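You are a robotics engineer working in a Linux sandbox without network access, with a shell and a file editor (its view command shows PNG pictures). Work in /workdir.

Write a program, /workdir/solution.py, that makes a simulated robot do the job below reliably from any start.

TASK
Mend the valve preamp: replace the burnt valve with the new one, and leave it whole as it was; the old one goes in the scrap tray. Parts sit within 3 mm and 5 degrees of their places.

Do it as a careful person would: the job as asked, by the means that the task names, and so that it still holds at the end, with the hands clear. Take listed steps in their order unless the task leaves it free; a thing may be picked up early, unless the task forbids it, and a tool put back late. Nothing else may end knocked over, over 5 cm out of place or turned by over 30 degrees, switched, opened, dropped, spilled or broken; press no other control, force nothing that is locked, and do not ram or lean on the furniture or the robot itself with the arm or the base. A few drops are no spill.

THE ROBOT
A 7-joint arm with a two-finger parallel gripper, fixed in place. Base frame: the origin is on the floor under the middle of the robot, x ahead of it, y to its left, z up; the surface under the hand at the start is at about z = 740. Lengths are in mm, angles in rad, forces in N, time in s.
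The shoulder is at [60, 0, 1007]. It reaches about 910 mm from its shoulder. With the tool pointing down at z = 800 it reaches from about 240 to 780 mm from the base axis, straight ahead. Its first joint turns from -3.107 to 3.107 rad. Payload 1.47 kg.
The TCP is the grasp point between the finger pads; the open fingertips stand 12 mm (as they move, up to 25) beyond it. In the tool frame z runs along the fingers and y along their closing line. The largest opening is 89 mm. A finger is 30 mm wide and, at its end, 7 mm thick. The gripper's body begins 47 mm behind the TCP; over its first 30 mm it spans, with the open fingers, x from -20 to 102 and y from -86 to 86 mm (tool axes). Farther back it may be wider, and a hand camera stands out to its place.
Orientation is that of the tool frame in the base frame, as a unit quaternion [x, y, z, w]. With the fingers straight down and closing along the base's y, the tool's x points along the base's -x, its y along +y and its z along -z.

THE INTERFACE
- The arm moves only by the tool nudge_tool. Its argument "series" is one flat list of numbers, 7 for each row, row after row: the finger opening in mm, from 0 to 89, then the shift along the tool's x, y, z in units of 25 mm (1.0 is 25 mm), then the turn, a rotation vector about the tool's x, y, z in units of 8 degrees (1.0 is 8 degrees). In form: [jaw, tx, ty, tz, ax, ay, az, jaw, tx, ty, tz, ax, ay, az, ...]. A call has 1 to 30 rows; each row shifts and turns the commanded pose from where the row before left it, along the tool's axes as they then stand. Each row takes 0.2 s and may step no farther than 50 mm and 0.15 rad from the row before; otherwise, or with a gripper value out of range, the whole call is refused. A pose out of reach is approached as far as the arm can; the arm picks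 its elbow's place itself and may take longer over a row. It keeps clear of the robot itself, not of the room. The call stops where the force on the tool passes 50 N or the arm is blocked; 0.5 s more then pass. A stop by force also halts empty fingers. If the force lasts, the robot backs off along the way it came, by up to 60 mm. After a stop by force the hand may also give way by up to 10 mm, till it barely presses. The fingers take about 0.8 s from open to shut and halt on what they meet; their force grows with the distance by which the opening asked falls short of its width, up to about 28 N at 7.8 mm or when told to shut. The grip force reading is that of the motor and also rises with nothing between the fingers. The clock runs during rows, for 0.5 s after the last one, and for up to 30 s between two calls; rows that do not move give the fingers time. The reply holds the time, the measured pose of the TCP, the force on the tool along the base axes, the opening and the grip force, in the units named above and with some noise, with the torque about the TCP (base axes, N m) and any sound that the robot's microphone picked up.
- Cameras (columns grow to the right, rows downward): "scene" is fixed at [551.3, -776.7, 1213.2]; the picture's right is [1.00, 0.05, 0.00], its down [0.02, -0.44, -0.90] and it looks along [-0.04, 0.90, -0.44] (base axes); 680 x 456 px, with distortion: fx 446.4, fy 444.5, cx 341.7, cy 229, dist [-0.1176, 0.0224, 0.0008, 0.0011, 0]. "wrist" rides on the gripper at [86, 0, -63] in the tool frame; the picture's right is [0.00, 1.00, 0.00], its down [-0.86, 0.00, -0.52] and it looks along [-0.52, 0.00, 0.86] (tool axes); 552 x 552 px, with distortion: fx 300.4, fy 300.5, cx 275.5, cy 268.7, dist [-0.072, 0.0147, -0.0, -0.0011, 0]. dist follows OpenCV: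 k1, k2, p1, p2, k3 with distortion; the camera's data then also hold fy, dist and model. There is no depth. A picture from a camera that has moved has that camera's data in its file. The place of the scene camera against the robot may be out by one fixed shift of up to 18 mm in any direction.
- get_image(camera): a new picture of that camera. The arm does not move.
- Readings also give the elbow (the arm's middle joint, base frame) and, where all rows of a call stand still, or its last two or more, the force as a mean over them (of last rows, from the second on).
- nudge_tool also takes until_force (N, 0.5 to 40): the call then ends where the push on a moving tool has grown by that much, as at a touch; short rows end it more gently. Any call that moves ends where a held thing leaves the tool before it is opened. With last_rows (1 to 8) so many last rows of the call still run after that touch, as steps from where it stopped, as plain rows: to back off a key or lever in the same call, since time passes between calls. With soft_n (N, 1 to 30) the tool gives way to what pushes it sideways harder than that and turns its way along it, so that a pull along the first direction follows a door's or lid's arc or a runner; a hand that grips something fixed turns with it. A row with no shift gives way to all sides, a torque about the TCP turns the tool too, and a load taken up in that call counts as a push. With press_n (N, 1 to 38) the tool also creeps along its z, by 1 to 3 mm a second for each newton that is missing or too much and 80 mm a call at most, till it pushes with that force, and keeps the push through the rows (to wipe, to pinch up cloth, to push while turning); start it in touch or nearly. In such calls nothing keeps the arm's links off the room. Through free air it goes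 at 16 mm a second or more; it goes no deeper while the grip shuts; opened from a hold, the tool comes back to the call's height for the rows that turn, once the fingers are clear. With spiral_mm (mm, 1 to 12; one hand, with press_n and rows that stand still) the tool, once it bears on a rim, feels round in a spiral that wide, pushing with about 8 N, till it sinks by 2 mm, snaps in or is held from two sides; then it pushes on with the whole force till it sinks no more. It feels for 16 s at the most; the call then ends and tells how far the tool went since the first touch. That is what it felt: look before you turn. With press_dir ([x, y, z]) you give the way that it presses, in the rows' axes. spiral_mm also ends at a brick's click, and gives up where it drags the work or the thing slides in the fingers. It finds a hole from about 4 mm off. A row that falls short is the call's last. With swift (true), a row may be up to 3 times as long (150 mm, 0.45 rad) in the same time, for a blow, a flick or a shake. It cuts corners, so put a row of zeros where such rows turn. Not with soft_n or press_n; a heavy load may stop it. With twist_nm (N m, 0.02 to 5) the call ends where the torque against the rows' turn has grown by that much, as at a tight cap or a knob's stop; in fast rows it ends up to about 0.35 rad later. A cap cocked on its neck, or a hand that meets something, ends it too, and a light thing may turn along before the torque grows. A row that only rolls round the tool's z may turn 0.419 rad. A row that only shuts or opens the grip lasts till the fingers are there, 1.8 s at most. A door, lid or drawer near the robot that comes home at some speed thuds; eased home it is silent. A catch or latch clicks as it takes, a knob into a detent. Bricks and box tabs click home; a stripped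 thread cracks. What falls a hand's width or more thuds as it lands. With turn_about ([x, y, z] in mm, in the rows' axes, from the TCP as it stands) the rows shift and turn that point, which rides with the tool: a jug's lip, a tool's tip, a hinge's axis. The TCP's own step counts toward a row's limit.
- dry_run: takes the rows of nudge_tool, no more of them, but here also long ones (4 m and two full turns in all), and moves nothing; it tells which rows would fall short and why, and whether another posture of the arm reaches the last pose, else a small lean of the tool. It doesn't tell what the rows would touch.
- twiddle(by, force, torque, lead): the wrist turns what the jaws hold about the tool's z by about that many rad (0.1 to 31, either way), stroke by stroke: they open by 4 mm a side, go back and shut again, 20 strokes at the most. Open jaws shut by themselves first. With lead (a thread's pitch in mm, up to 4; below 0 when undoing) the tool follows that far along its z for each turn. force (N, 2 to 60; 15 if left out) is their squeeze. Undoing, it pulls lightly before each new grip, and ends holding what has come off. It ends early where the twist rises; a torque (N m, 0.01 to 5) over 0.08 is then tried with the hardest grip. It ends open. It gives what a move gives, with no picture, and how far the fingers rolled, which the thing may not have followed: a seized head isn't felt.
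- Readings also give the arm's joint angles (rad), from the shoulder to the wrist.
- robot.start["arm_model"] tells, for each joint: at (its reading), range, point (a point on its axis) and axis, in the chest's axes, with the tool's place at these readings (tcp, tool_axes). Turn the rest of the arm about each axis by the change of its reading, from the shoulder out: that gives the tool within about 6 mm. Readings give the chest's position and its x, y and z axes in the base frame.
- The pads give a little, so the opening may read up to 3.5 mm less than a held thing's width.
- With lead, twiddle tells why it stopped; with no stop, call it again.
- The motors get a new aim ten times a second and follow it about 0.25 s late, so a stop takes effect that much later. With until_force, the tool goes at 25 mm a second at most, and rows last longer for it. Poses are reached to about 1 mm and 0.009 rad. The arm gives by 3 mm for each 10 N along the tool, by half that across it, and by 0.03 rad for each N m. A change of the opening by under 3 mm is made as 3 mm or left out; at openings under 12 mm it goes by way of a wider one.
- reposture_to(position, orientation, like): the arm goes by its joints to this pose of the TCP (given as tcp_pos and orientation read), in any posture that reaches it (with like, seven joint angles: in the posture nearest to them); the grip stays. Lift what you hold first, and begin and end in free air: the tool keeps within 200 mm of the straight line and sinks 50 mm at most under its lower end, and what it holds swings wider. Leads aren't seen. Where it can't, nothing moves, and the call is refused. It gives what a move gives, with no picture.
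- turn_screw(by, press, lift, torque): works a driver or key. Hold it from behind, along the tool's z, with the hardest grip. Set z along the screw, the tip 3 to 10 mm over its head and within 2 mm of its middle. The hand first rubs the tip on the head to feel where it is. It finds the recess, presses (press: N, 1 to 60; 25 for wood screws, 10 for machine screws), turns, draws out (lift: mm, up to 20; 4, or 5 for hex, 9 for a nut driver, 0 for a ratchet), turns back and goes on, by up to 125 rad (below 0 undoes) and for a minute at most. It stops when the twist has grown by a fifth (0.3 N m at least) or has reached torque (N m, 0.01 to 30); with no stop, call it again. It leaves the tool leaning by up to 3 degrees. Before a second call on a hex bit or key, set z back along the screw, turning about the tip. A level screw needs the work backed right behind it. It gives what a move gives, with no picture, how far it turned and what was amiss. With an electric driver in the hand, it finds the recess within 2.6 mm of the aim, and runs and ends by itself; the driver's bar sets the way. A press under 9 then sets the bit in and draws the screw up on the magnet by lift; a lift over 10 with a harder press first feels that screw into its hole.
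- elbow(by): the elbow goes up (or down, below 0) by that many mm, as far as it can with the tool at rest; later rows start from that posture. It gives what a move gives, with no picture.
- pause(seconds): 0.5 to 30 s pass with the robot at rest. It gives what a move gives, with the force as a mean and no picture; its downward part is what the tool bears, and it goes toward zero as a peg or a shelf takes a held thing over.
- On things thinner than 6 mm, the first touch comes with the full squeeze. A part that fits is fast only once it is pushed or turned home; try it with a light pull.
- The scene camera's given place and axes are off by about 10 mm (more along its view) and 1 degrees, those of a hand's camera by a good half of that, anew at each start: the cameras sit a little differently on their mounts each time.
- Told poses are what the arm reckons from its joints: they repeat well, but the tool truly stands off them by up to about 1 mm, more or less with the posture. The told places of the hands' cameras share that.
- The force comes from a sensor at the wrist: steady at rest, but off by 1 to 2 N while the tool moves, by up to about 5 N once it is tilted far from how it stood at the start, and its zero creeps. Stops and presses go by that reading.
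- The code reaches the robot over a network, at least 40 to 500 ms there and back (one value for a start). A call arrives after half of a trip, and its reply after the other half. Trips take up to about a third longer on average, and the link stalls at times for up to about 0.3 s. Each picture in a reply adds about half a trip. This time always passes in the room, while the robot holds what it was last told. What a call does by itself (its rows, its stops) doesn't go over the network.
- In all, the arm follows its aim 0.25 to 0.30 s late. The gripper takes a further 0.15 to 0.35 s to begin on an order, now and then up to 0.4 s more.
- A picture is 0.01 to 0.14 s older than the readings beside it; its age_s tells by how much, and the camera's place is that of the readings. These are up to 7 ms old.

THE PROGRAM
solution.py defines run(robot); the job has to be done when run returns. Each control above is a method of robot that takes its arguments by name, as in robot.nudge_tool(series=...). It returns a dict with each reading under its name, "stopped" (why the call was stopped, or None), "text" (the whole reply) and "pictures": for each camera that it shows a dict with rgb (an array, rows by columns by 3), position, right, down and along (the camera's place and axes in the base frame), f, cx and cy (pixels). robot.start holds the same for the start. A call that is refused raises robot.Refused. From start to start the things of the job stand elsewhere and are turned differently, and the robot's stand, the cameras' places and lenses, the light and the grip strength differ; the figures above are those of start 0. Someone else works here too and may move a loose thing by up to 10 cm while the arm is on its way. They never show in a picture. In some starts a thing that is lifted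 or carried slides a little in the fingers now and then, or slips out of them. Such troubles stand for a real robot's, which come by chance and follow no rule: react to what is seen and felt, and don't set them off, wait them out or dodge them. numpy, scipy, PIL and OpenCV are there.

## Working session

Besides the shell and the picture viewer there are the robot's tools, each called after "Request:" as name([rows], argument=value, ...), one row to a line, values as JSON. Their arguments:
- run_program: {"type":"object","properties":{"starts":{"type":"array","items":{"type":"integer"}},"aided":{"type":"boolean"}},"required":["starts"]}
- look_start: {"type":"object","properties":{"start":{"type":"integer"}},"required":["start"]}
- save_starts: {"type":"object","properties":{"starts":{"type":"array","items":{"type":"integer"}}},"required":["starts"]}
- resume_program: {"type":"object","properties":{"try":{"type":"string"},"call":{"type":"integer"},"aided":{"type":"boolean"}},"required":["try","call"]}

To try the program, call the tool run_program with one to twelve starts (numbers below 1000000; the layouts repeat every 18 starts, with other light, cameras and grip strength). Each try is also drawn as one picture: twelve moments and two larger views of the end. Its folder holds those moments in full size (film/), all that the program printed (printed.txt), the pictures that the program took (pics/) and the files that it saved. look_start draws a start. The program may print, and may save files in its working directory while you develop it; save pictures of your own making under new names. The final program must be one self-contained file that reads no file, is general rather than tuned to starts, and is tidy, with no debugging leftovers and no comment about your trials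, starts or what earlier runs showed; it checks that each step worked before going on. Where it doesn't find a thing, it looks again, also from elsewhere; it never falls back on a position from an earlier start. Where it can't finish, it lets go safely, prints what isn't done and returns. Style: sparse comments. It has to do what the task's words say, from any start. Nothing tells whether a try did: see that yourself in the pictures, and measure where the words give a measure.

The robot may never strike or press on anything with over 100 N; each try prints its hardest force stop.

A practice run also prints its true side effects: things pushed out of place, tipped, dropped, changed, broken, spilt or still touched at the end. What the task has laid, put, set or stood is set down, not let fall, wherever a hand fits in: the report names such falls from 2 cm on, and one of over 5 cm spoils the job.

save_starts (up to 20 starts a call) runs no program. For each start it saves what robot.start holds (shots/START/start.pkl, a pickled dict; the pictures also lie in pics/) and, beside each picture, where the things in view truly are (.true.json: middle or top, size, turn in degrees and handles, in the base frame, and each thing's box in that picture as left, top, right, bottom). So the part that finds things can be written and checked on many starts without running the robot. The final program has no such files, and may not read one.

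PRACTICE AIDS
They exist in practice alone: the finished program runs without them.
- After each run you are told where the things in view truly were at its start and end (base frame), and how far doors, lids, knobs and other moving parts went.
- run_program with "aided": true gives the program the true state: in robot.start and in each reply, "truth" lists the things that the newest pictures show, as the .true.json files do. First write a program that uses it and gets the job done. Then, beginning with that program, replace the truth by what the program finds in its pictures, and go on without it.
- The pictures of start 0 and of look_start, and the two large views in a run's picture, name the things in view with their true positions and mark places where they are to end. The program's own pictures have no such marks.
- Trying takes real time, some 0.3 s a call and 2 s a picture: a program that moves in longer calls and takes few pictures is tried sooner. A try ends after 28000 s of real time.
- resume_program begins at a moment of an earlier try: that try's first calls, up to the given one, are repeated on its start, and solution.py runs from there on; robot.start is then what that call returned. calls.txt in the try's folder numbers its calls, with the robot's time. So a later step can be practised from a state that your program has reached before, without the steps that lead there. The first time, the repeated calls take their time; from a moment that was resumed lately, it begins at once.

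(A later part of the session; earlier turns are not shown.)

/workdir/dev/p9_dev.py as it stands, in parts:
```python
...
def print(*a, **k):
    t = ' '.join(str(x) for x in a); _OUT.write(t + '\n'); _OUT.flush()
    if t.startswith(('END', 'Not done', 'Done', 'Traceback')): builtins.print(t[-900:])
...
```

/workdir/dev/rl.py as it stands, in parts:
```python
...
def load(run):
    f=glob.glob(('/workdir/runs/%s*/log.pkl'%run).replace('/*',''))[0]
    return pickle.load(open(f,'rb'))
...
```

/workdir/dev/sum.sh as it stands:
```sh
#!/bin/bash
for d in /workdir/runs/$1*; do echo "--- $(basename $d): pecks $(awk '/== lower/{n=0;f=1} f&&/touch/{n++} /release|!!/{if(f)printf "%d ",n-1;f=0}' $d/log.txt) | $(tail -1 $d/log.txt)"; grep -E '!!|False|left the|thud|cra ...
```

Request:
run_program(starts=[231,249,234,236,237,238,239,240,241,242,243,244], aided=true)

```text
start 231: the program ran to its end; ended at 791 s after 444 calls; force stops 0; side effects: none; picture: runs/032_start231/film.png
truly, at the start (base frame, mm): valve preamp middle [196.0, 579.0, 792.0], turned -42.0 degrees; new valve middle [278.0, 712.0, 755.0], turned -111.0 degrees; shield can middle [151.0, 604.0, 843.0], turned -42.0 degrees; guard cage middle [151.0, 604.0, 855.0], turned -42.0 degrees; scrap tray top [383.0, 405.0, 744.0], turned -29.0 degrees
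truly, at the end (base frame, mm): valve preamp middle [196.0, 580.0, 792.0], turned -42.0 degrees; shield can middle [151.0, 604.0, 843.0], turned -35.0 degrees; guard cage middle [151.0, 604.0, 855.0], turned -42.0 degrees; burnt valve middle [386.0, 407.0, 759.0], turned -126.0 degrees; scrap tray top [383.0, 405.0, 744.0], turned -29.0 degrees; valve holder middle [261.0, 795.0, 751.0], turned -69.0 degrees; scrap tray middle [383.0, 405.0, 752.0], turned -29.0 degrees
END t=791 calls 444 pics 57 cpu 69

start 249: the program ran to its end; ended at 767 s after 450 calls; force stops 0; side effects: none; picture: runs/032_start249/film.png
truly, at the start (base frame, mm): valve preamp middle [196.0, 579.0, 792.0], turned -42.0 degrees; new valve middle [278.0, 712.0, 755.0], turned -111.0 degrees; shield can middle [151.0, 604.0, 843.0], turned -42.0 degrees; guard cage middle [151.0, 604.0, 855.0], turned -42.0 degrees; scrap tray top [383.0, 405.0, 744.0], turned -29.0 degrees
truly, at the end (base frame, mm): valve preamp middle [196.0, 580.0, 792.0], turned -42.0 degrees; shield can middle [151.0, 604.0, 843.0], turned -43.0 degrees; guard cage middle [151.0, 604.0, 855.0], turned -42.0 degrees; burnt valve middle [384.0, 406.0, 759.0], turned -130.0 degrees; scrap tray top [383.0, 405.0, 744.0], turned -29.0 degrees; valve holder middle [262.0, 795.0, 751.0], turned -69.0 degrees; scrap tray middle [383.0, 405.0, 752.0], turned -29.0 degrees
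END t=767 calls 449 pics 58 cpu 56

start 234: the program ran to its end; ended at 588 s after 367 calls; force stops 0; side effects: none; picture: runs/032_start234/film.png
truly, at the start (base frame, mm): valve preamp middle [442.0, -6.0, 792.0], turned -105.0 degrees; new valve middle [485.0, 259.0, 755.0], turned -69.0 degrees; shield can middle [444.0, 45.0, 843.0], turned -105.0 degrees; guard cage middle [444.0, 45.0, 855.0], turned -105.0 degrees; scrap tray top [601.0, -271.0, 744.0], turned -67.0 degrees
truly, at the end (base frame, mm): valve preamp middle [442.0, -6.0, 792.0], turned -105.0 degrees; shield can middle [444.0, 45.0, 843.0], turned -102.0 degrees; guard cage middle [444.0, 45.0, 855.0], turned -106.0 degrees; burnt valve middle [596.0, -273.0, 759.0], turned 13.0 degrees; scrap tray top [601.0, -271.0, 744.0], turned -67.0 degrees; valve holder middle [591.0, 220.0, 751.0], turned -90.0 degrees
END t=588 calls 367 pics 43 cpu 61

start 236: the program ran to its end; ended at 479 s after 337 calls; force stops 0; side effects: none; picture: runs/032_start236/film.png
truly, at the start (base frame, mm): valve preamp middle [433.0, 78.0, 792.0], turned -122.0 degrees; new valve middle [453.0, 258.0, 755.0], turned -27.0 degrees; shield can middle [450.0, 127.0, 843.0], turned -122.0 degrees; guard cage middle [450.0, 127.0, 855.0], turned -122.0 degrees; scrap tray top [517.0, -192.0, 744.0], turned -65.0 degrees; scrap tray middle [517.0, -192.0, 752.0], turned -65.0 degrees
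truly, at the end (base frame, mm): valve preamp middle [433.0, 78.0, 792.0], turned -122.0 degrees; shield can middle [450.0, 127.0, 843.0], turned -119.0 degrees; guard cage middle [450.0, 127.0, 855.0], turned -122.0 degrees; burnt valve middle [514.0, -191.0, 759.0], turned -49.0 degrees; scrap tray top [517.0, -192.0, 744.0], turned -65.0 degrees; valve holder middle [590.0, 269.0, 751.0], turned -90.0 degrees
END t=479 calls 337 pics 42 cpu 63

start 237: the program ran to its end; ended at 769 s after 503 calls; force stops 0; side effects: none; picture: runs/032_start237/film.png
truly, at the start (base frame, mm): valve preamp middle [369.0, 527.0, 792.0], turned -46.0 degrees; new valve middle [194.0, 710.0, 755.0], turned 72.0 degrees; shield can middle [326.0, 555.0, 843.0], turned -46.0 degrees; guard cage middle [326.0, 555.0, 855.0], turned -46.0 degrees; scrap tray top [639.0, 385.0, 744.0], turned -30.0 degrees
truly, at the end (base frame, mm): valve preamp middle [369.0, 527.0, 792.0], turned -46.0 degrees; shield can middle [326.0, 555.0, 843.0], turned -56.0 degrees; guard cage middle [326.0, 555.0, 855.0], turned -136.0 degrees; burnt valve middle [638.0, 385.0, 759.0], turned 53.0 degrees; scrap tray top [639.0, 385.0, 744.0], turned -30.0 degrees; valve holder middle [297.0, 750.0, 751.0], turned -45.0 degrees
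END t=769 calls 500 pics 64 cpu 83

start 238: the program ran to its end; ended at 467 s after 296 calls; force stops 0; side effects: none; picture: runs/032_start238/film.png
truly, at the start (base frame, mm): valve preamp middle [321.0, 375.0, 792.0], turned -49.0 degrees; new valve middle [144.0, 475.0, 755.0], turned -151.0 degrees; shield can middle [280.0, 405.0, 843.0], turned -49.0 degrees; guard cage middle [280.0, 405.0, 855.0], turned -49.0 degrees; scrap tray top [579.0, 423.0, 744.0], turned -13.0 degrees; scrap tray middle [579.0, 423.0, 752.0], turned -13.0 degrees
truly, at the end (base frame, mm): valve preamp middle [321.0, 375.0, 792.0], turned -49.0 degrees; shield can middle [280.0, 405.0, 843.0], turned -49.0 degrees; guard cage middle [280.0, 405.0, 855.0], turned -49.0 degrees; burnt valve middle [577.0, 422.0, 759.0], turned -94.0 degrees; scrap tray top [579.0, 423.0, 744.0], turned -13.0 degrees; scrap tray middle [579.0, 423.0, 752.0], turned -13.0 degrees; valve holder middle [262.0, 714.0, 751.0], turned -45.0 degrees
END t=467 calls 296 pics 38 cpu 49

start 239: the program ran to its end; ended at 585 s after 388 calls; force stops 0; side effects: none; picture: runs/032_start239/film.png
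truly, at the start (base frame, mm): valve preamp middle [239.0, 589.0, 792.0], turned -41.0 degrees; new valve middle [436.0, 493.0, 755.0], turned -103.0 degrees; shield can middle [194.0, 613.0, 843.0], turned -41.0 degrees; guard cage middle [194.0, 613.0, 855.0], turned -41.0 degrees; scrap tray top [559.0, 354.0, 744.0], turned -58.0 degrees; valve holder middle [368.0, 679.0, 751.0], turned -45.0 degrees
truly, at the end (base frame, mm): valve preamp middle [239.0, 589.0, 792.0], turned -41.0 degrees; shield can middle [194.0, 613.0, 843.0], turned -42.0 degrees; guard cage middle [194.0, 613.0, 855.0], turned -42.0 degrees; burnt valve middle [560.0, 354.0, 759.0], turned 31.0 degrees; scrap tray top [559.0, 354.0, 744.0], turned -58.0 degrees; valve holder middle [368.0, 678.0, 751.0], turned -45.0 degrees
END t=585 calls 388 pics 49 cpu 65

start 240: the program ran to its end; ended at 554 s after 412 calls; force stops 0; side effects: none; picture: runs/032_start240/film.png
truly, at the start (base frame, mm): valve preamp middle [612.0, 60.0, 792.0], turned -109.0 degrees; new valve middle [608.0, 316.0, 755.0], turned 34.0 degrees; shield can middle [617.0, 112.0, 843.0], turned -109.0 degrees; guard cage middle [617.0, 112.0, 855.0], turned -109.0 degrees; scrap tray top [833.0, -161.0, 744.0], turned -59.0 degrees
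truly, at the end (base frame, mm): valve preamp middle [612.0, 60.0, 792.0], turned -109.0 degrees; shield can middle [617.0, 112.0, 843.0], turned -109.0 degrees; guard cage middle [617.0, 112.0, 855.0], turned -109.0 degrees; burnt valve middle [834.0, -159.0, 759.0], turned 29.0 degrees; scrap tray top [833.0, -161.0, 744.0], turned -59.0 degrees; valve holder middle [788.0, 320.0, 751.0], turned -90.0 degrees
END t=554 calls 410 pics 48 cpu 54

start 241: the program ran to its end; ended at 633 s after 361 calls; force stops 0; side effects: none; picture: runs/032_start241/film.png
truly, at the start (base frame, mm): valve preamp middle [382.0, 270.0, 792.0], turned -47.0 degrees; new valve middle [237.0, 456.0, 755.0], turned -37.0 degrees; shield can middle [340.0, 298.0, 843.0], turned -47.0 degrees; guard cage middle [340.0, 298.0, 855.0], turned -47.0 degrees; scrap tray top [533.0, 341.0, 744.0], turned -55.0 degrees; scrap tray middle [533.0, 341.0, 752.0], turned -55.0 degrees; valve holder middle [297.0, 608.0, 751.0], turned -45.0 degrees
truly, at the end (base frame, mm): valve preamp middle [382.0, 270.0, 792.0], turned -47.0 degrees; shield can middle [340.0, 298.0, 843.0], turned -46.0 degrees; guard cage middle [340.0, 298.0, 855.0], turned -47.0 degrees; burnt valve middle [527.0, 337.0, 759.0], turned 24.0 degrees; scrap tray top [533.0, 341.0, 744.0], turned -55.0 degrees; scrap tray middle [533.0, 341.0, 752.0], turned -55.0 degrees; valve holder middle [297.0, 608.0, 751.0], turned -45.0 degrees
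END t=633 calls 361 pics 52 cpu 88

start 242: the program ran to its end; ended at 566 s after 323 calls; force stops 0; side effects: none; picture: runs/032_start242/film.png
truly, at the start (base frame, mm): valve preamp middle [438.0, -468.0, 792.0], turned -72.0 degrees; new valve middle [686.0, -349.0, 755.0], turned -66.0 degrees; shield can middle [411.0, -424.0, 843.0], turned -72.0 degrees; guard cage middle [411.0, -424.0, 855.0], turned -72.0 degrees; scrap tray top [274.0, -613.0, 744.0], turned -133.0 degrees
truly, at the end (base frame, mm): valve preamp middle [438.0, -468.0, 792.0], turned -72.0 degrees; shield can middle [411.0, -424.0, 843.0], turned -72.0 degrees; guard cage middle [411.0, -424.0, 855.0], turned -72.0 degrees; burnt valve middle [275.0, -611.0, 759.0], turned 137.0 degrees; scrap tray top [274.0, -613.0, 744.0], turned -133.0 degrees; scrap tray middle [274.0, -613.0, 752.0], turned -133.0 degrees
END t=566 calls 321 pics 39 cpu 61

start 243: the program ran to its end; ended at 457 s after 313 calls; force stops 0; side effects: none; picture: runs/032_start243/film.png
truly, at the start (base frame, mm): valve preamp middle [564.0, -90.0, 792.0], turned -78.0 degrees; new valve middle [752.0, 98.0, 755.0], turned -140.0 degrees; shield can middle [541.0, -44.0, 843.0], turned -78.0 degrees; guard cage middle [541.0, -44.0, 855.0], turned -78.0 degrees; scrap tray top [754.0, -280.0, 744.0], turned -87.0 degrees
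truly, at the end (base frame, mm): valve preamp middle [564.0, -90.0, 792.0], turned -78.0 degrees; shield can middle [542.0, -44.0, 843.0], turned -78.0 degrees; guard cage middle [542.0, -44.0, 855.0], turned -78.0 degrees; burnt valve middle [748.0, -280.0, 759.0], turned -177.0 degrees; scrap tray top [754.0, -280.0, 744.0], turned -87.0 degrees; scrap tray middle [754.0, -280.0, 752.0], turned -87.0 degrees
END t=457 calls 313 pics 39 cpu 56

start 244: the program ran to its end; ended at 606 s after 406 calls; force stops 0; side effects: none; picture: runs/032_start244/film.png
truly, at the start (base frame, mm): valve preamp middle [212.0, 458.0, 792.0], turned -49.0 degrees; new valve middle [343.0, 699.0, 755.0], turned 67.0 degrees; shield can middle [170.0, 488.0, 843.0], turned -49.0 degrees; guard cage middle [170.0, 488.0, 855.0], turned -49.0 degrees; scrap tray top [594.0, 355.0, 744.0], turned -14.0 degrees
truly, at the end (base frame, mm): valve preamp middle [212.0, 458.0, 792.0], turned -49.0 degrees; shield can middle [170.0, 488.0, 843.0], turned -49.0 degrees; guard cage middle [170.0, 488.0, 855.0], turned -49.0 degrees; burnt valve middle [593.0, 357.0, 759.0], turned 67.0 degrees; scrap tray top [594.0, 355.0, 744.0], turned -14.0 degrees; valve holder middle [256.0, 658.0, 751.0], turned -82.0 degrees
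END t=606 calls 406 pics 53 cpu 64
```

```bash
cd /workdir; dev/sum.sh 032 120 8; for d in runs/032*; do echo -n "$(grep -c 'heard.*snap' $d/log.txt)/$(grep -c '== push_home' $d/log.txt) "; done; echo; grep -v "picture #" runs/032_start237/log.txt | awk '/== park\(cage\)/{f=1} f' | grep -E "cage|!!" | cut -c1-170 | head -50
```

```text
--- 032_start231: pecks 0 2 0 0 0 1 4 0  | END t=791 calls 444 pics 57 cpu 69
      [75] nudge_tool [546.3 252.  819.1] F [-0.2  0.  -0.2] w 0.0 heard None | stopped in row 3: the held thing left th
   !! pick(new valve): the new valve has left the hand
   confirm(cage) False share 0.18 moved [0. 0. 0.] 0.0 [0.1s]
   !! pick(cage): the cage was not where it had been
      [383] nudge_tool [581.4 307.1 914.4] F [-0.2  0.3  0.1] w 0.0 heard None | stopped in row 3: the held thing left t
   !! pick(cage): the cage has left the hand
--- 032_start234: pecks 7 0 0 0 1 1 1  | END t=588 calls 367 pics 43 cpu 61
--- 032_start236: pecks 0 1 0 0 0 1 0 0  | END t=479 calls 337 pics 42 cpu 63
--- 032_start237: pecks 0 1 0 0 0 1 1 1 0 0  | END t=769 calls 500 pics 64 cpu 83
      [119] nudge_tool [325.8 554.6 987.3] F [0.3 0.4 0.2] w 0.0 heard None | stopped in row 5: the held thing left the 
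   !! pick(cage): the cage has left the hand
      [414] nudge_tool [325.3 554.8 917.1] F [0.1 0.4 0.6] w 20.0 heard None | stopped in row 6: the held thing left the
      [427] reposture_to [ 320.8  557.9 1083.6] F [-0.2  0.   0.5] w 0.0 heard None | the held thing left the tool; the 
--- 032_start238: pecks 1 0 0 0 1 0 0  | END t=467 calls 296 pics 38 cpu 49
--- 032_start239: pecks 0 1 0 0 0 1 5 0  | END t=585 calls 388 pics 49 cpu 65
   confirm(cage) False share 0.17 moved [0. 0. 0.] 0.0 [0.2s]
   !! pick(cage): the cage was not where it had been
--- 032_start240: pecks 3 0 0 0 1 1 4 0  | END t=554 calls 410 pics 48 cpu 54
--- 032_start241: pecks 1 0 0 0 1 0 0  | END t=633 calls 361 pics 52 cpu 88
      [85] nudge_tool [ 339.4  297.8 1024.3] F [0.1 0.3 0.3] w 0.0 heard None | stopped in row 8: the held thing left th
   !! pick(cage): the cage has left the hand
--- 032_start242: pecks 1 0 0 0 1 0 0  | END t=566 calls 321 pics 39 cpu 61
--- 032_start243: pecks 1 0 0 0 1 0 0  | END t=457 calls 313 pics 39 cpu 56
--- 032_start244: pecks 0 10 0 0 0 1 0 0  | END t=606 calls 406 pics 53 cpu 64
   confirm(cage) False share 0.18 moved [0. 0. 0.] 0.0 [0.1s]
   !! pick(cage): the cage was not where it had been
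--- 032_start249: pecks 0 1 0 0 0 1 1 1 0 0  | END t=767 calls 449 pics 58 cpu 56
3/3 3/3 3/3 3/3 3/3 3/3 3/3 3/3 3/3 3/3 3/3 3/3 
== park(cage) t=177 call 107
   plan(cage,table) tilt -0 spin 90 target [ 56. 612. 740.] yaw -46.0 tilt 0.0 [5.4s]
== pick(cage) t=177 call 107
   !! pick(cage): the cage has left the hand
   !! park(cage): the cage has left the hand
== recover(cage) t=200 call 119
== locate(cage) t=205 call 121
   best_rest(cage) starts 23 share 0.82 [325.6 555.1 795.8] yaw -135.9 tilt 0.1 middle [325.7 555.  856.8] | truth [326.0, 554.0, 856.0] yaw -46.0 tilt 0 [2.1s]
== park(cage) t=228 call 136
   plan(cage,table) tilt -0 spin 135 target [ 56. 612. 740.] yaw -46.2 tilt 0.0 [5.3s]
== pick(cage) t=228 call 136
   plan(cage,table) tilt -0 spin 135 target [ 56. 612. 740.] yaw -46.2 tilt 0.0 [0.1s]
   confirm(cage) True share 0.75 moved [-0.2  0.   0.1] 0.0 [0.1s]
   release(table) cage [ 55.8 612.  740.1] yaw -46.2 tilt 0.0 [0.2s]
== put_in(cage) t=642 call 415
   plan(cage,preamp) tilt -0 spin 180 target [325.4 555.  794.4] yaw -45.8 tilt 0.0 [0.7s]
== pick(cage) t=642 call 415
   confirm(cage) True share 0.88 moved [ 0.1 -0.2  0.1] 0.4 [0.0s]
   plan(cage,preamp) tilt 0 spin 180 target [325.4 555.  794.4] yaw -45.8 tilt 0.0 [0.0s]
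   !! put_in(cage): the cage has left the hand
== recover(cage) t=661 call 427
== locate(cage) t=665 call 429
   best_rest(cage) starts 27 share 0.79 [332.4 550.1 797.7] yaw 40.4 tilt 4.5 middle [335.9 546.8 858.6] | truth [336.0, 546.0, 858.0] yaw -139.0 tilt 4 [2.4s]
== put_in(cage) t=697 call 448
   plan(cage,preamp) tilt -0 spin 30 target [331.5 558.3 794. ] yaw -49.3 tilt 0.0 [0.7s]
== pick(cage) t=697 call 448
   plan(cage,preamp) tilt -0 spin 30 target [331.5 558.2 793.9] yaw -49.2 tilt 0.0 [0.1s]
   confirm(cage) True share 0.87 moved [-0.8 -0.3  0.5] -0.2 [0.0s]
   release(preamp) cage [325.3 555.3 794.4] yaw -46.5 tilt 0.0 [0.1s]
== push_home(cage) t=747 call 483
```

Request:
run_program(starts=[245,246,247,248,250,251,252,253,254,255,256,257], aided=true)

```text
start 245: the program ran to its end; ended at 455 s after 335 calls; force stops 0; side effects: none; picture: runs/033_start245/film.png
truly, at the start (base frame, mm): valve preamp middle [316.0, 364.0, 792.0], turned -37.0 degrees; new valve middle [213.0, 495.0, 755.0], turned -141.0 degrees; shield can middle [269.0, 385.0, 843.0], turned -37.0 degrees; guard cage middle [269.0, 385.0, 855.0], turned -37.0 degrees; scrap tray top [595.0, 256.0, 744.0], turned -42.0 degrees; scrap tray middle [595.0, 256.0, 752.0], turned -42.0 degrees
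truly, at the end (base frame, mm): valve preamp middle [316.0, 364.0, 792.0], turned -37.0 degrees; shield can middle [269.0, 385.0, 843.0], turned -37.0 degrees; guard cage middle [269.0, 385.0, 855.0], turned -37.0 degrees; burnt valve middle [595.0, 254.0, 759.0], turned 59.0 degrees; scrap tray top [595.0, 256.0, 744.0], turned -42.0 degrees; valve holder middle [262.0, 644.0, 751.0], turned -45.0 degrees
END t=455 calls 334 pics 40 cpu 57

start 246: the program ran to its end; ended at 497 s after 356 calls; force stops 0; side effects: none; picture: runs/033_start246/film.png
truly, at the start (base frame, mm): valve preamp middle [210.0, 522.0, 792.0], turned -57.0 degrees; new valve middle [132.0, 757.0, 756.0], turned -35.0 degrees; shield can middle [172.0, 558.0, 843.0], turned -57.0 degrees; guard cage middle [172.0, 558.0, 855.0], turned -57.0 degrees; scrap tray top [429.0, 386.0, 744.0], turned -60.0 degrees; scrap tray middle [429.0, 386.0, 752.0], turned -60.0 degrees
truly, at the end (base frame, mm): valve preamp middle [210.0, 522.0, 792.0], turned -57.0 degrees; shield can middle [172.0, 558.0, 843.0], turned -58.0 degrees; guard cage middle [172.0, 558.0, 855.0], turned -57.0 degrees; burnt valve middle [429.0, 382.0, 759.0], turned -159.0 degrees; scrap tray top [429.0, 386.0, 744.0], turned -60.0 degrees; valve holder middle [226.0, 749.0, 751.0], turned -45.0 degrees; scrap tray middle [429.0, 386.0, 752.0], turned -60.0 degrees
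END t=497 calls 356 pics 42 cpu 52

start 247: the program ran to its end; ended at 542 s after 363 calls; force stops 0; side effects: none; picture: runs/033_start247/film.png
truly, at the start (base frame, mm): valve preamp middle [364.0, 324.0, 792.0], turned -20.0 degrees; new valve middle [193.0, 505.0, 755.0], turned 34.0 degrees; shield can middle [313.0, 329.0, 843.0], turned -20.0 degrees; guard cage middle [313.0, 329.0, 855.0], turned -20.0 degrees; scrap tray top [701.0, 420.0, 744.0], turned -56.0 degrees
truly, at the end (base frame, mm): valve preamp middle [364.0, 324.0, 792.0], turned -20.0 degrees; shield can middle [313.0, 329.0, 843.0], turned -19.0 degrees; guard cage middle [313.0, 329.0, 855.0], turned -19.0 degrees; burnt valve middle [696.0, 427.0, 759.0], turned -60.0 degrees; scrap tray top [701.0, 420.0, 744.0], turned -56.0 degrees
END t=542 calls 363 pics 46 cpu 67

start 248: the program ran to its end; ended at 490 s after 338 calls; force stops 0; side effects: none; picture: runs/033_start248/film.png
truly, at the start (base frame, mm): valve preamp middle [497.0, 275.0, 792.0], turned -37.0 degrees; new valve middle [343.0, 386.0, 755.0], turned 137.0 degrees; shield can middle [450.0, 296.0, 843.0], turned -37.0 degrees; guard cage middle [450.0, 296.0, 855.0], turned -37.0 degrees; scrap tray top [730.0, 343.0, 744.0], turned -41.0 degrees
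truly, at the end (base frame, mm): valve preamp middle [497.0, 275.0, 792.0], turned -37.0 degrees; shield can middle [450.0, 296.0, 843.0], turned -28.0 degrees; guard cage middle [450.0, 296.0, 855.0], turned -37.0 degrees; burnt valve middle [731.0, 345.0, 759.0], turned -130.0 degrees; scrap tray top [730.0, 343.0, 744.0], turned -41.0 degrees; scrap tray middle [730.0, 343.0, 752.0], turned -41.0 degrees
END t=490 calls 338 pics 41 cpu 58

start 250: the program ran to its end; ended at 592 s after 341 calls; force stops 0; side effects: none; picture: runs/033_start250/film.png
truly, at the start (base frame, mm): valve preamp middle [537.0, 168.0, 792.0], turned -84.0 degrees; new valve middle [729.0, 84.0, 755.0], turned 155.0 degrees; shield can middle [520.0, 217.0, 843.0], turned -84.0 degrees; guard cage middle [520.0, 217.0, 855.0], turned -84.0 degrees; scrap tray top [562.0, -61.0, 744.0], turned -168.0 degrees; scrap tray middle [562.0, -61.0, 752.0], turned -168.0 degrees
truly, at the end (base frame, mm): valve preamp middle [537.0, 168.0, 792.0], turned -84.0 degrees; shield can middle [520.0, 217.0, 843.0], turned -85.0 degrees; guard cage middle [520.0, 217.0, 855.0], turned -84.0 degrees; burnt valve middle [564.0, -61.0, 759.0], turned 5.0 degrees; scrap tray top [562.0, -61.0, 744.0], turned -168.0 degrees; valve holder middle [690.0, 169.0, 751.0], turned -90.0 degrees; scrap tray middle [562.0, -61.0, 752.0], turned -168.0 degrees
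END t=592 calls 340 pics 42 cpu 65

start 251: the program ran to its end; ended at 524 s after 365 calls; force stops 0; side effects: none; picture: runs/033_start251/film.png
truly, at the start (base frame, mm): valve preamp middle [501.0, -2.0, 792.0], turned -95.0 degrees; new valve middle [662.0, 240.0, 755.0], turned -173.0 degrees; shield can middle [494.0, 49.0, 843.0], turned -95.0 degrees; guard cage middle [494.0, 49.0, 855.0], turned -95.0 degrees; scrap tray top [738.0, 22.0, 744.0], turned -113.0 degrees
truly, at the end (base frame, mm): valve preamp middle [501.0, -2.0, 792.0], turned -95.0 degrees; shield can middle [494.0, 49.0, 843.0], turned -96.0 degrees; guard cage middle [494.0, 49.0, 855.0], turned -95.0 degrees; burnt valve middle [737.0, 21.0, 759.0], turned -20.0 degrees; scrap tray top [738.0, 22.0, 744.0], turned -113.0 degrees; scrap tray middle [738.0, 22.0, 752.0], turned -113.0 degrees
END t=524 calls 365 pics 41 cpu 54

start 252: the program ran to its end; ended at 569 s after 356 calls; force stops 0; side effects: none; picture: runs/033_start252/film.png
truly, at the start (base frame, mm): valve preamp middle [442.0, -6.0, 792.0], turned -105.0 degrees; new valve middle [485.0, 259.0, 755.0], turned -69.0 degrees; shield can middle [444.0, 45.0, 843.0], turned -105.0 degrees; guard cage middle [444.0, 45.0, 855.0], turned -105.0 degrees; scrap tray top [601.0, -271.0, 744.0], turned -67.0 degrees
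truly, at the end (base frame, mm): valve preamp middle [442.0, -6.0, 792.0], turned -105.0 degrees; shield can middle [444.0, 45.0, 843.0], turned -99.0 degrees; guard cage middle [444.0, 45.0, 855.0], turned -105.0 degrees; burnt valve middle [598.0, -272.0, 760.0], turned -158.0 degrees; scrap tray top [601.0, -271.0, 744.0], turned -67.0 degrees; valve holder middle [590.0, 220.0, 751.0], turned -90.0 degrees
END t=569 calls 355 pics 41 cpu 60

start 253: the program ran to its end; ended at 506 s after 336 calls; force stops 0; side effects: none; picture: runs/033_start253/film.png
truly, at the start (base frame, mm): valve preamp middle [396.0, 313.0, 792.0], turned -37.0 degrees; new valve middle [478.0, 116.0, 755.0], turned 38.0 degrees; shield can middle [349.0, 333.0, 843.0], turned -37.0 degrees; guard cage middle [349.0, 333.0, 855.0], turned -37.0 degrees; scrap tray top [471.0, -36.0, 744.0], turned -97.0 degrees; scrap tray middle [471.0, -36.0, 752.0], turned -97.0 degrees
truly, at the end (base frame, mm): valve preamp middle [396.0, 313.0, 792.0], turned -37.0 degrees; shield can middle [349.0, 333.0, 843.0], turned -36.0 degrees; guard cage middle [349.0, 333.0, 855.0], turned -37.0 degrees; burnt valve middle [462.0, -38.0, 759.0], turned 4.0 degrees; scrap tray top [471.0, -36.0, 744.0], turned -97.0 degrees; valve holder middle [590.0, 369.0, 751.0], turned -90.0 degrees
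END t=506 calls 336 pics 43 cpu 64

start 254: the program ran to its end; ended at 471 s after 336 calls; force stops 0; side effects: none; picture: runs/033_start254/film.png
truly, at the start (base frame, mm): valve preamp middle [433.0, 78.0, 792.0], turned -122.0 degrees; new valve middle [453.0, 258.0, 755.0], turned -27.0 degrees; shield can middle [450.0, 127.0, 843.0], turned -122.0 degrees; guard cage middle [450.0, 127.0, 855.0], turned -122.0 degrees; scrap tray top [517.0, -192.0, 744.0], turned -65.0 degrees; valve holder middle [590.0, 270.0, 751.0], turned -90.0 degrees
truly, at the end (base frame, mm): valve preamp middle [433.0, 78.0, 792.0], turned -122.0 degrees; shield can middle [450.0, 127.0, 843.0], turned -122.0 degrees; guard cage middle [450.0, 127.0, 855.0], turned -122.0 degrees; burnt valve middle [513.0, -191.0, 759.0], turned 122.0 degrees; scrap tray top [517.0, -192.0, 744.0], turned -65.0 degrees; valve holder middle [590.0, 270.0, 751.0], turned -90.0 degrees
END t=471 calls 336 pics 43 cpu 62

start 255: the program ran to its end; ended at 675 s after 382 calls; force stops 0; side effects: none; picture: runs/033_start255/film.png
truly, at the start (base frame, mm): valve preamp middle [369.0, 527.0, 792.0], turned -46.0 degrees; new valve middle [194.0, 710.0, 755.0], turned 72.0 degrees; shield can middle [326.0, 555.0, 843.0], turned -46.0 degrees; guard cage middle [326.0, 555.0, 855.0], turned -46.0 degrees; scrap tray top [639.0, 385.0, 744.0], turned -30.0 degrees; scrap tray middle [639.0, 385.0, 752.0], turned -30.0 degrees
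truly, at the end (base frame, mm): valve preamp middle [369.0, 527.0, 792.0], turned -46.0 degrees; shield can middle [326.0, 555.0, 843.0], turned -51.0 degrees; guard cage middle [326.0, 555.0, 855.0], turned -46.0 degrees; burnt valve middle [640.0, 386.0, 759.0], turned 51.0 degrees; scrap tray top [639.0, 385.0, 744.0], turned -30.0 degrees; valve holder middle [296.0, 749.0, 751.0], turned -45.0 degrees
END t=674 calls 380 pics 47 cpu 57

start 256: the program ran to its end; ended at 523 s after 314 calls; force stops 0; side effects: none; picture: runs/033_start256/film.png
truly, at the start (base frame, mm): valve preamp middle [321.0, 375.0, 792.0], turned -49.0 degrees; new valve middle [144.0, 475.0, 755.0], turned -151.0 degrees; shield can middle [280.0, 405.0, 843.0], turned -49.0 degrees; guard cage middle [280.0, 405.0, 855.0], turned -49.0 degrees; scrap tray top [579.0, 423.0, 744.0], turned -13.0 degrees; scrap tray middle [579.0, 423.0, 752.0], turned -13.0 degrees
truly, at the end (base frame, mm): valve preamp middle [321.0, 375.0, 792.0], turned -49.0 degrees; shield can middle [280.0, 405.0, 843.0], turned -49.0 degrees; guard cage middle [280.0, 405.0, 855.0], turned -49.0 degrees; burnt valve middle [579.0, 427.0, 759.0], turned -91.0 degrees; scrap tray top [579.0, 423.0, 744.0], turned -13.0 degrees; scrap tray middle [579.0, 423.0, 752.0], turned -13.0 degrees; valve holder middle [262.0, 714.0, 751.0], turned -45.0 degrees
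END t=523 calls 314 pics 39 cpu 52

start 257: the program ran to its end; ended at 611 s after 376 calls; force stops 0; side effects: none; picture: runs/033_start257/film.png
truly, at the start (base frame, mm): valve preamp middle [239.0, 589.0, 792.0], turned -41.0 degrees; new valve middle [436.0, 493.0, 755.0], turned -103.0 degrees; shield can middle [194.0, 613.0, 843.0], turned -41.0 degrees; guard cage middle [194.0, 613.0, 855.0], turned -41.0 degrees; scrap tray top [559.0, 354.0, 744.0], turned -58.0 degrees; scrap tray middle [559.0, 354.0, 752.0], turned -58.0 degrees
truly, at the end (base frame, mm): valve preamp middle [239.0, 589.0, 792.0], turned -41.0 degrees; shield can middle [194.0, 613.0, 843.0], turned -42.0 degrees; guard cage middle [194.0, 613.0, 855.0], turned -41.0 degrees; valve holder middle [368.0, 679.0, 751.0], turned -45.0 degrees
END t=611 calls 376 pics 45 cpu 62
```

```bash
cd /workdir; dev/sum.sh 033 120 8; for d in runs/033*; do echo -n "$(grep -c 'heard.*snap' $d/log.txt)/$(grep -c '== push_home' $d/log.txt) "; done
```

```text
--- 033_start245: pecks 0 1 0 0 0 1 0 0  | END t=455 calls 334 pics 40 cpu 57
--- 033_start246: pecks 0 1 0 0 0 1 4 0  | END t=497 calls 356 pics 42 cpu 52
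--- 033_start247: pecks 0 1 0 0 0 1 1 0 0  | END t=542 calls 363 pics 46 cpu 67
--- 033_start248: pecks 0 1 0 0 0 1 0 0  | END t=490 calls 338 pics 41 cpu 58
--- 033_start250: pecks 0 1 0 0 0 1 0 0  | END t=592 calls 340 pics 42 cpu 65
--- 033_start251: pecks 1 0 0 0 1 6 0  | END t=524 calls 365 pics 41 cpu 54
--- 033_start252: pecks 1 0 0 0 1 8 0  | END t=569 calls 355 pics 41 cpu 60
--- 033_start253: pecks 1 0 0 0 1 1 0 0  | END t=506 calls 336 pics 43 cpu 64
--- 033_start254: pecks 0 2 0 0 0 1 0 0  | END t=471 calls 336 pics 43 cpu 62
      [293] nudge_tool [449.2 125.5 914.6] F [ 0.   0.4 -0.2] w 19.7 heard None | stopped in row 5: the held thing left 
--- 033_start255: pecks 0 1 0 0 0 1 1 0 0  | END t=674 calls 380 pics 47 cpu 57
--- 033_start256: pecks 1 0 0 0 1 1 0  | END t=523 calls 314 pics 39 cpu 52
--- 033_start257: pecks 0 1 0 0 0 1 1 0 0  | END t=611 calls 376 pics 45 cpu 62
3/3 3/3 3/3 3/3 3/3 3/3 3/3 3/3 3/3 3/3 3/3 3/3 
```

View /workdir/runs/033_start257/film.png

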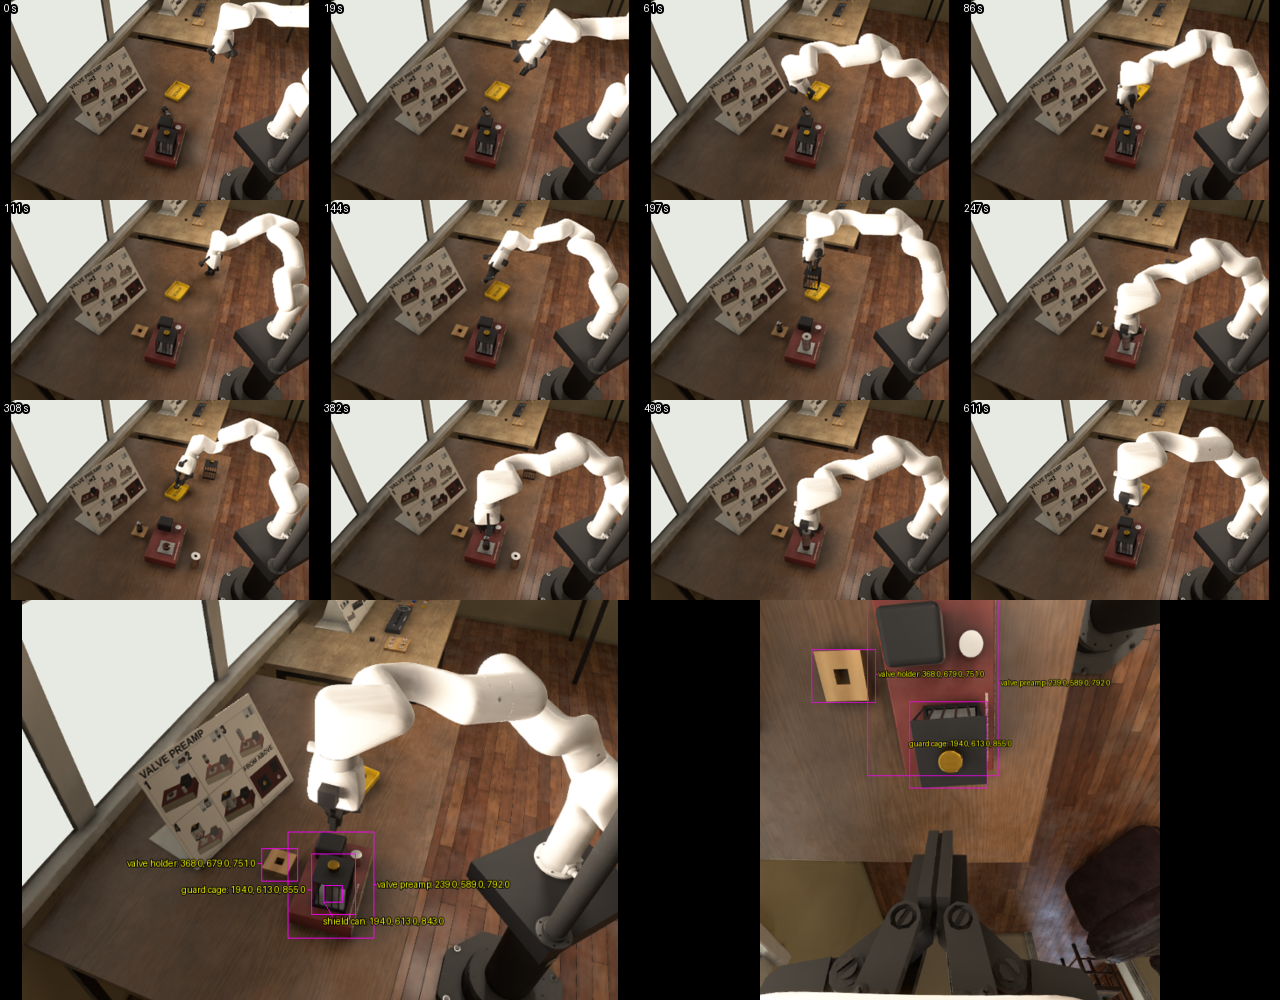

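```bash
cd /workdir; grep -E "old valve|release" runs/033_start257/log.txt | cut -c1-150; cat > /tmp/v.py <<'P'
import sys,glob; sys.path.insert(0,'/workdir/dev')
from rl import *
L=load('033_start257')
for i,e in enumerate(L):
    for t in e['truth'] or []:
        if t['name']=='burnt valve': print(i,t['centre'],end='; ')
P
python3 /tmp/v.py
```

```text
   release(table) new valve [616.1 109.7 756.4] yaw -88.6 tilt 91.7 [0.2s]
   release(holder) new valve [367.6 678.7 762.1] yaw -45.1 tilt 0.0 [0.2s]
   release(table) cage [615.6  83.9 740. ] yaw -41.3 tilt 0.0 [0.1s]
   release(table) can [ 79.9 524.2 739.8] yaw -41.2 tilt 0.0 [0.1s]
== scrap(old valve) t=277 call 155
   plan(old valve,tray) tilt 45 spin -135 target [541.3 378.4 760.4] yaw -149.5 tilt 91.7 [0.8s]
== pick(old valve) t=277 call 155
   plan(old valve,tray) tilt 45 spin -135 target [541.3 378.4 760.4] yaw -149.5 tilt 91.7 [0.1s]
   confirm(old valve) True share 0.67 moved [-4.1 -4.5 -0. ] 0.9 [0.2s]
   release(tray) old valve [539.8 372.7 760. ] yaw -148.6 tilt 91.7 [0.2s]
   release(preamp) new valve [193.3 614.3 815.3] yaw -41.2 tilt 0.0 [0.1s]
   release(preamp) new valve [193.2 613.1 815.4] yaw -41.1 tilt 0.0 [0.1s]
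   release(preamp) can [192.9 614.  800.6] yaw -41.6 tilt 0.0 [0.0s]
   release(preamp) cage [192.8 613.5 794.6] yaw -41.1 tilt 0.0 [0.0s]
22 [194.0, 613.0, 841.0]; 24 [194.0, 613.0, 841.0]; 25 [194.0, 613.0, 841.0]; 26 [556.0, 355.0, 806.0]; 27 [554.0, 350.0, 759.0]; 34 [554.0, 350.0, 759.0]; 35 [554.0, 350.0, 759.0]; 36 [554.0, 350.0, 759.0]; 37 [554.0, 350.0, 759.0]; 42 [554.0, 350.0, 759.0]; 
```

Request:
run_program(starts=[1010,2011,3012,4013,5014,6015,7016,8017,9018,10019,11020,12021], aided=true)

```text
start 1010: the program ran to its end; ended at 614 s after 415 calls; force stops 0; side effects: none; picture: runs/034_start1010/film.png
truly, at the start (base frame, mm): valve preamp middle [433.0, 78.0, 792.0], turned -122.0 degrees; new valve middle [453.0, 258.0, 755.0], turned -27.0 degrees; shield can middle [450.0, 127.0, 843.0], turned -122.0 degrees; guard cage middle [450.0, 127.0, 855.0], turned -122.0 degrees; scrap tray top [517.0, -192.0, 744.0], turned -65.0 degrees; scrap tray middle [517.0, -192.0, 752.0], turned -65.0 degrees
truly, at the end (base frame, mm): valve preamp middle [433.0, 78.0, 792.0], turned -122.0 degrees; shield can middle [450.0, 127.0, 843.0], turned -121.0 degrees; guard cage middle [450.0, 127.0, 855.0], turned -122.0 degrees; burnt valve middle [517.0, -191.0, 759.0], turned -48.0 degrees; scrap tray top [517.0, -192.0, 744.0], turned -65.0 degrees; valve holder middle [590.0, 269.0, 751.0], turned -90.0 degrees
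END t=614 calls 415 pics 57 cpu 73

start 2011: the program ran to its end; ended at 673 s after 414 calls; force stops 0; side effects: none; picture: runs/034_start2011/film.png
truly, at the start (base frame, mm): valve preamp middle [364.0, 324.0, 792.0], turned -20.0 degrees; new valve middle [193.0, 505.0, 755.0], turned 34.0 degrees; shield can middle [313.0, 329.0, 843.0], turned -20.0 degrees; guard cage middle [313.0, 329.0, 855.0], turned -20.0 degrees; scrap tray top [701.0, 420.0, 744.0], turned -56.0 degrees
truly, at the end (base frame, mm): valve preamp middle [364.0, 324.0, 792.0], turned -20.0 degrees; shield can middle [313.0, 329.0, 843.0], turned -19.0 degrees; guard cage middle [313.0, 329.0, 855.0], turned -20.0 degrees; burnt valve middle [694.0, 424.0, 759.0], turned -30.0 degrees; scrap tray top [701.0, 420.0, 744.0], turned -56.0 degrees
END t=673 calls 413 pics 56 cpu 68

start 3012: the program ran to its end; ended at 575 s after 393 calls; force stops 0; side effects: none; picture: runs/034_start3012/film.png
truly, at the start (base frame, mm): valve preamp middle [612.0, 60.0, 792.0], turned -109.0 degrees; new valve middle [608.0, 316.0, 755.0], turned 34.0 degrees; shield can middle [617.0, 112.0, 843.0], turned -109.0 degrees; guard cage middle [617.0, 112.0, 855.0], turned -109.0 degrees; scrap tray top [833.0, -161.0, 744.0], turned -59.0 degrees
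truly, at the end (base frame, mm): valve preamp middle [612.0, 60.0, 792.0], turned -109.0 degrees; shield can middle [617.0, 112.0, 843.0], turned -108.0 degrees; guard cage middle [617.0, 112.0, 855.0], turned -109.0 degrees; burnt valve middle [834.0, -158.0, 759.0], turned 29.0 degrees; scrap tray top [833.0, -161.0, 744.0], turned -59.0 degrees; valve holder middle [790.0, 320.0, 751.0], turned -90.0 degrees
END t=575 calls 391 pics 51 cpu 78

start 4013: the program ran to its end; ended at 697 s after 485 calls; force stops 0; side effects: none; picture: runs/034_start4013/film.png
truly, at the start (base frame, mm): valve preamp middle [501.0, -2.0, 792.0], turned -95.0 degrees; new valve middle [662.0, 240.0, 755.0], turned -173.0 degrees; shield can middle [494.0, 49.0, 843.0], turned -95.0 degrees; guard cage middle [494.0, 49.0, 855.0], turned -95.0 degrees; scrap tray top [738.0, 22.0, 744.0], turned -113.0 degrees; valve holder middle [690.0, 370.0, 751.0], turned -90.0 degrees
truly, at the end (base frame, mm): valve preamp middle [501.0, -2.0, 792.0], turned -95.0 degrees; shield can middle [494.0, 49.0, 843.0], turned -99.0 degrees; guard cage middle [494.0, 49.0, 855.0], turned -96.0 degrees; burnt valve middle [737.0, 19.0, 759.0], turned -21.0 degrees; scrap tray top [738.0, 22.0, 744.0], turned -113.0 degrees; scrap tray middle [738.0, 22.0, 752.0], turned -113.0 degrees
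END t=697 calls 484 pics 62 cpu 82

start 5014: the program ran to its end; ended at 585 s after 391 calls; force stops 0; side effects: none; picture: runs/034_start5014/film.png
truly, at the start (base frame, mm): valve preamp middle [212.0, 458.0, 792.0], turned -49.0 degrees; new valve middle [343.0, 699.0, 755.0], turned 67.0 degrees; shield can middle [170.0, 488.0, 843.0], turned -49.0 degrees; guard cage middle [170.0, 488.0, 855.0], turned -49.0 degrees; scrap tray top [594.0, 355.0, 744.0], turned -14.0 degrees; valve holder middle [256.0, 658.0, 751.0], turned -82.0 degrees
truly, at the end (base frame, mm): valve preamp middle [212.0, 458.0, 792.0], turned -49.0 degrees; shield can middle [170.0, 488.0, 843.0], turned -49.0 degrees; guard cage middle [170.0, 488.0, 855.0], turned -49.0 degrees; burnt valve middle [591.0, 353.0, 759.0], turned -104.0 degrees; scrap tray top [594.0, 355.0, 744.0], turned -14.0 degrees; valve holder middle [256.0, 657.0, 751.0], turned -82.0 degrees
END t=585 calls 391 pics 51 cpu 62

start 6015: the program ran to its end; ended at 705 s after 387 calls; force stops 0; side effects: none; picture: runs/034_start6015/film.png
truly, at the start (base frame, mm): valve preamp middle [369.0, 527.0, 792.0], turned -46.0 degrees; new valve middle [194.0, 710.0, 755.0], turned 72.0 degrees; shield can middle [326.0, 555.0, 843.0], turned -46.0 degrees; guard cage middle [326.0, 555.0, 855.0], turned -46.0 degrees; scrap tray top [639.0, 385.0, 744.0], turned -30.0 degrees; scrap tray middle [639.0, 385.0, 752.0], turned -30.0 degrees
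truly, at the end (base frame, mm): valve preamp middle [369.0, 527.0, 792.0], turned -46.0 degrees; new valve middle [174.0, 767.0, 755.0], turned 171.0 degrees; shield can middle [256.0, 404.0, 783.0], turned -46.0 degrees; guard cage middle [615.0, 84.0, 801.0], turned -46.0 degrees; burnt valve middle [634.0, 383.0, 759.0], turned 49.0 degrees; scrap tray top [639.0, 385.0, 744.0], turned -30.0 degrees; valve holder middle [297.0, 749.0, 751.0], turned -45.0 degrees; preamp leaflet middle [631.0, 846.0, 873.0], turned -29.0 degrees
Not done: the new valve is not in its place; the can is not in its place; the cage is not in its place (nothing bears the new valve).
END t=705 calls 370 pics 48 cpu 57

start 7016: the program ran to its end; ended at 716 s after 410 calls; force stops 0; side effects: none; picture: runs/034_start7016/film.png
truly, at the start (base frame, mm): valve preamp middle [497.0, 275.0, 792.0], turned -37.0 degrees; new valve middle [343.0, 386.0, 755.0], turned 137.0 degrees; shield can middle [450.0, 296.0, 843.0], turned -37.0 degrees; guard cage middle [450.0, 296.0, 855.0], turned -37.0 degrees; scrap tray top [730.0, 343.0, 744.0], turned -41.0 degrees
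truly, at the end (base frame, mm): valve preamp middle [497.0, 275.0, 792.0], turned -37.0 degrees; shield can middle [450.0, 296.0, 843.0], turned 43.0 degrees; guard cage middle [450.0, 296.0, 855.0], turned -37.0 degrees; burnt valve middle [729.0, 346.0, 759.0], turned -120.0 degrees; scrap tray top [730.0, 343.0, 744.0], turned -41.0 degrees; scrap tray middle [730.0, 343.0, 752.0], turned -41.0 degrees
END t=715 calls 410 pics 53 cpu 83

start 8017: the program ran to its end; ended at 804 s after 449 calls; force stops 0; side effects: none; picture: runs/034_start8017/film.png
truly, at the start (base frame, mm): valve preamp middle [382.0, 270.0, 792.0], turned -47.0 degrees; new valve middle [237.0, 456.0, 755.0], turned -37.0 degrees; shield can middle [340.0, 298.0, 843.0], turned -47.0 degrees; guard cage middle [340.0, 298.0, 855.0], turned -47.0 degrees; scrap tray top [533.0, 341.0, 744.0], turned -55.0 degrees; scrap tray middle [533.0, 341.0, 752.0], turned -55.0 degrees; valve holder middle [297.0, 608.0, 751.0], turned -45.0 degrees; preamp leaflet middle [664.0, 606.0, 873.0], turned -38.0 degrees
truly, at the end (base frame, mm): valve preamp middle [382.0, 270.0, 792.0], turned -47.0 degrees; shield can middle [340.0, 298.0, 843.0], turned -44.0 degrees; guard cage middle [340.0, 298.0, 855.0], turned -137.0 degrees; burnt valve middle [532.0, 343.0, 759.0], turned -136.0 degrees; scrap tray top [533.0, 341.0, 744.0], turned -55.0 degrees; scrap tray middle [533.0, 341.0, 752.0], turned -55.0 degrees; valve holder middle [297.0, 608.0, 751.0], turned -45.0 degrees
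END t=804 calls 449 pics 65 cpu 89

start 9018: the program ran to its end; ended at 599 s after 385 calls; force stops 0; side effects: none; picture: runs/034_start9018/film.png
truly, at the start (base frame, mm): valve preamp middle [442.0, -6.0, 792.0], turned -105.0 degrees; new valve middle [485.0, 259.0, 755.0], turned -69.0 degrees; shield can middle [444.0, 45.0, 843.0], turned -105.0 degrees; guard cage middle [444.0, 45.0, 855.0], turned -105.0 degrees; scrap tray top [601.0, -271.0, 744.0], turned -67.0 degrees; valve holder middle [590.0, 220.0, 751.0], turned -90.0 degrees
truly, at the end (base frame, mm): valve preamp middle [442.0, -6.0, 792.0], turned -105.0 degrees; shield can middle [444.0, 45.0, 843.0], turned -105.0 degrees; guard cage middle [444.0, 45.0, 855.0], turned -105.0 degrees; burnt valve middle [636.0, -261.0, 759.0], turned -172.0 degrees; scrap tray top [609.0, -266.0, 744.0], turned -69.0 degrees; valve holder middle [590.0, 220.0, 751.0], turned -90.0 degrees
END t=599 calls 381 pics 58 cpu 72

start 10019: the program ran to its end; ended at 583 s after 411 calls; force stops 0; side effects: none; picture: runs/034_start10019/film.png
truly, at the start (base frame, mm): valve preamp middle [316.0, 364.0, 792.0], turned -37.0 degrees; new valve middle [213.0, 495.0, 755.0], turned -141.0 degrees; shield can middle [269.0, 385.0, 843.0], turned -37.0 degrees; guard cage middle [269.0, 385.0, 855.0], turned -37.0 degrees; scrap tray top [595.0, 256.0, 744.0], turned -42.0 degrees; scrap tray middle [595.0, 256.0, 752.0], turned -42.0 degrees
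truly, at the end (base frame, mm): valve preamp middle [316.0, 364.0, 792.0], turned -37.0 degrees; shield can middle [269.0, 385.0, 843.0], turned -38.0 degrees; guard cage middle [269.0, 385.0, 855.0], turned -37.0 degrees; burnt valve middle [593.0, 255.0, 759.0], turned 50.0 degrees; scrap tray top [595.0, 256.0, 744.0], turned -42.0 degrees; valve holder middle [262.0, 644.0, 751.0], turned -45.0 degrees
END t=583 calls 410 pics 51 cpu 67

start 11020: the program ran to its end; ended at 459 s after 305 calls; force stops 0; side effects: none; picture: runs/034_start11020/film.png
truly, at the start (base frame, mm): valve preamp middle [321.0, 375.0, 792.0], turned -49.0 degrees; new valve middle [144.0, 475.0, 755.0], turned -151.0 degrees; shield can middle [280.0, 405.0, 843.0], turned -49.0 degrees; guard cage middle [280.0, 405.0, 855.0], turned -49.0 degrees; scrap tray top [579.0, 423.0, 744.0], turned -13.0 degrees; scrap tray middle [579.0, 423.0, 752.0], turned -13.0 degrees
truly, at the end (base frame, mm): valve preamp middle [321.0, 375.0, 792.0], turned -49.0 degrees; shield can middle [280.0, 405.0, 843.0], turned -51.0 degrees; guard cage middle [280.0, 405.0, 855.0], turned -49.0 degrees; burnt valve middle [575.0, 416.0, 759.0], turned 67.0 degrees; scrap tray top [579.0, 423.0, 744.0], turned -13.0 degrees; scrap tray middle [579.0, 423.0, 752.0], turned -13.0 degrees; valve holder middle [262.0, 714.0, 751.0], turned -45.0 degrees
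END t=459 calls 305 pics 41 cpu 59

start 12021: the program ran to its end; ended at 802 s after 489 calls; force stops 0; side effects: none; picture: runs/034_start12021/film.png
truly, at the start (base frame, mm): valve preamp middle [196.0, 579.0, 792.0], turned -42.0 degrees; new valve middle [278.0, 712.0, 755.0], turned -111.0 degrees; shield can middle [151.0, 604.0, 843.0], turned -42.0 degrees; guard cage middle [151.0, 604.0, 855.0], turned -42.0 degrees; scrap tray top [383.0, 405.0, 744.0], turned -29.0 degrees; scrap tray middle [383.0, 405.0, 752.0], turned -29.0 degrees
truly, at the end (base frame, mm): valve preamp middle [196.0, 580.0, 792.0], turned -43.0 degrees; shield can middle [151.0, 604.0, 843.0], turned -49.0 degrees; guard cage middle [151.0, 604.0, 855.0], turned -42.0 degrees; burnt valve middle [382.0, 404.0, 759.0], turned -127.0 degrees; scrap tray top [383.0, 405.0, 744.0], turned -29.0 degrees; valve holder middle [262.0, 795.0, 751.0], turned -69.0 degrees; scrap tray middle [383.0, 405.0, 752.0], turned -29.0 degrees
END t=802 calls 489 pics 68 cpu 77
```

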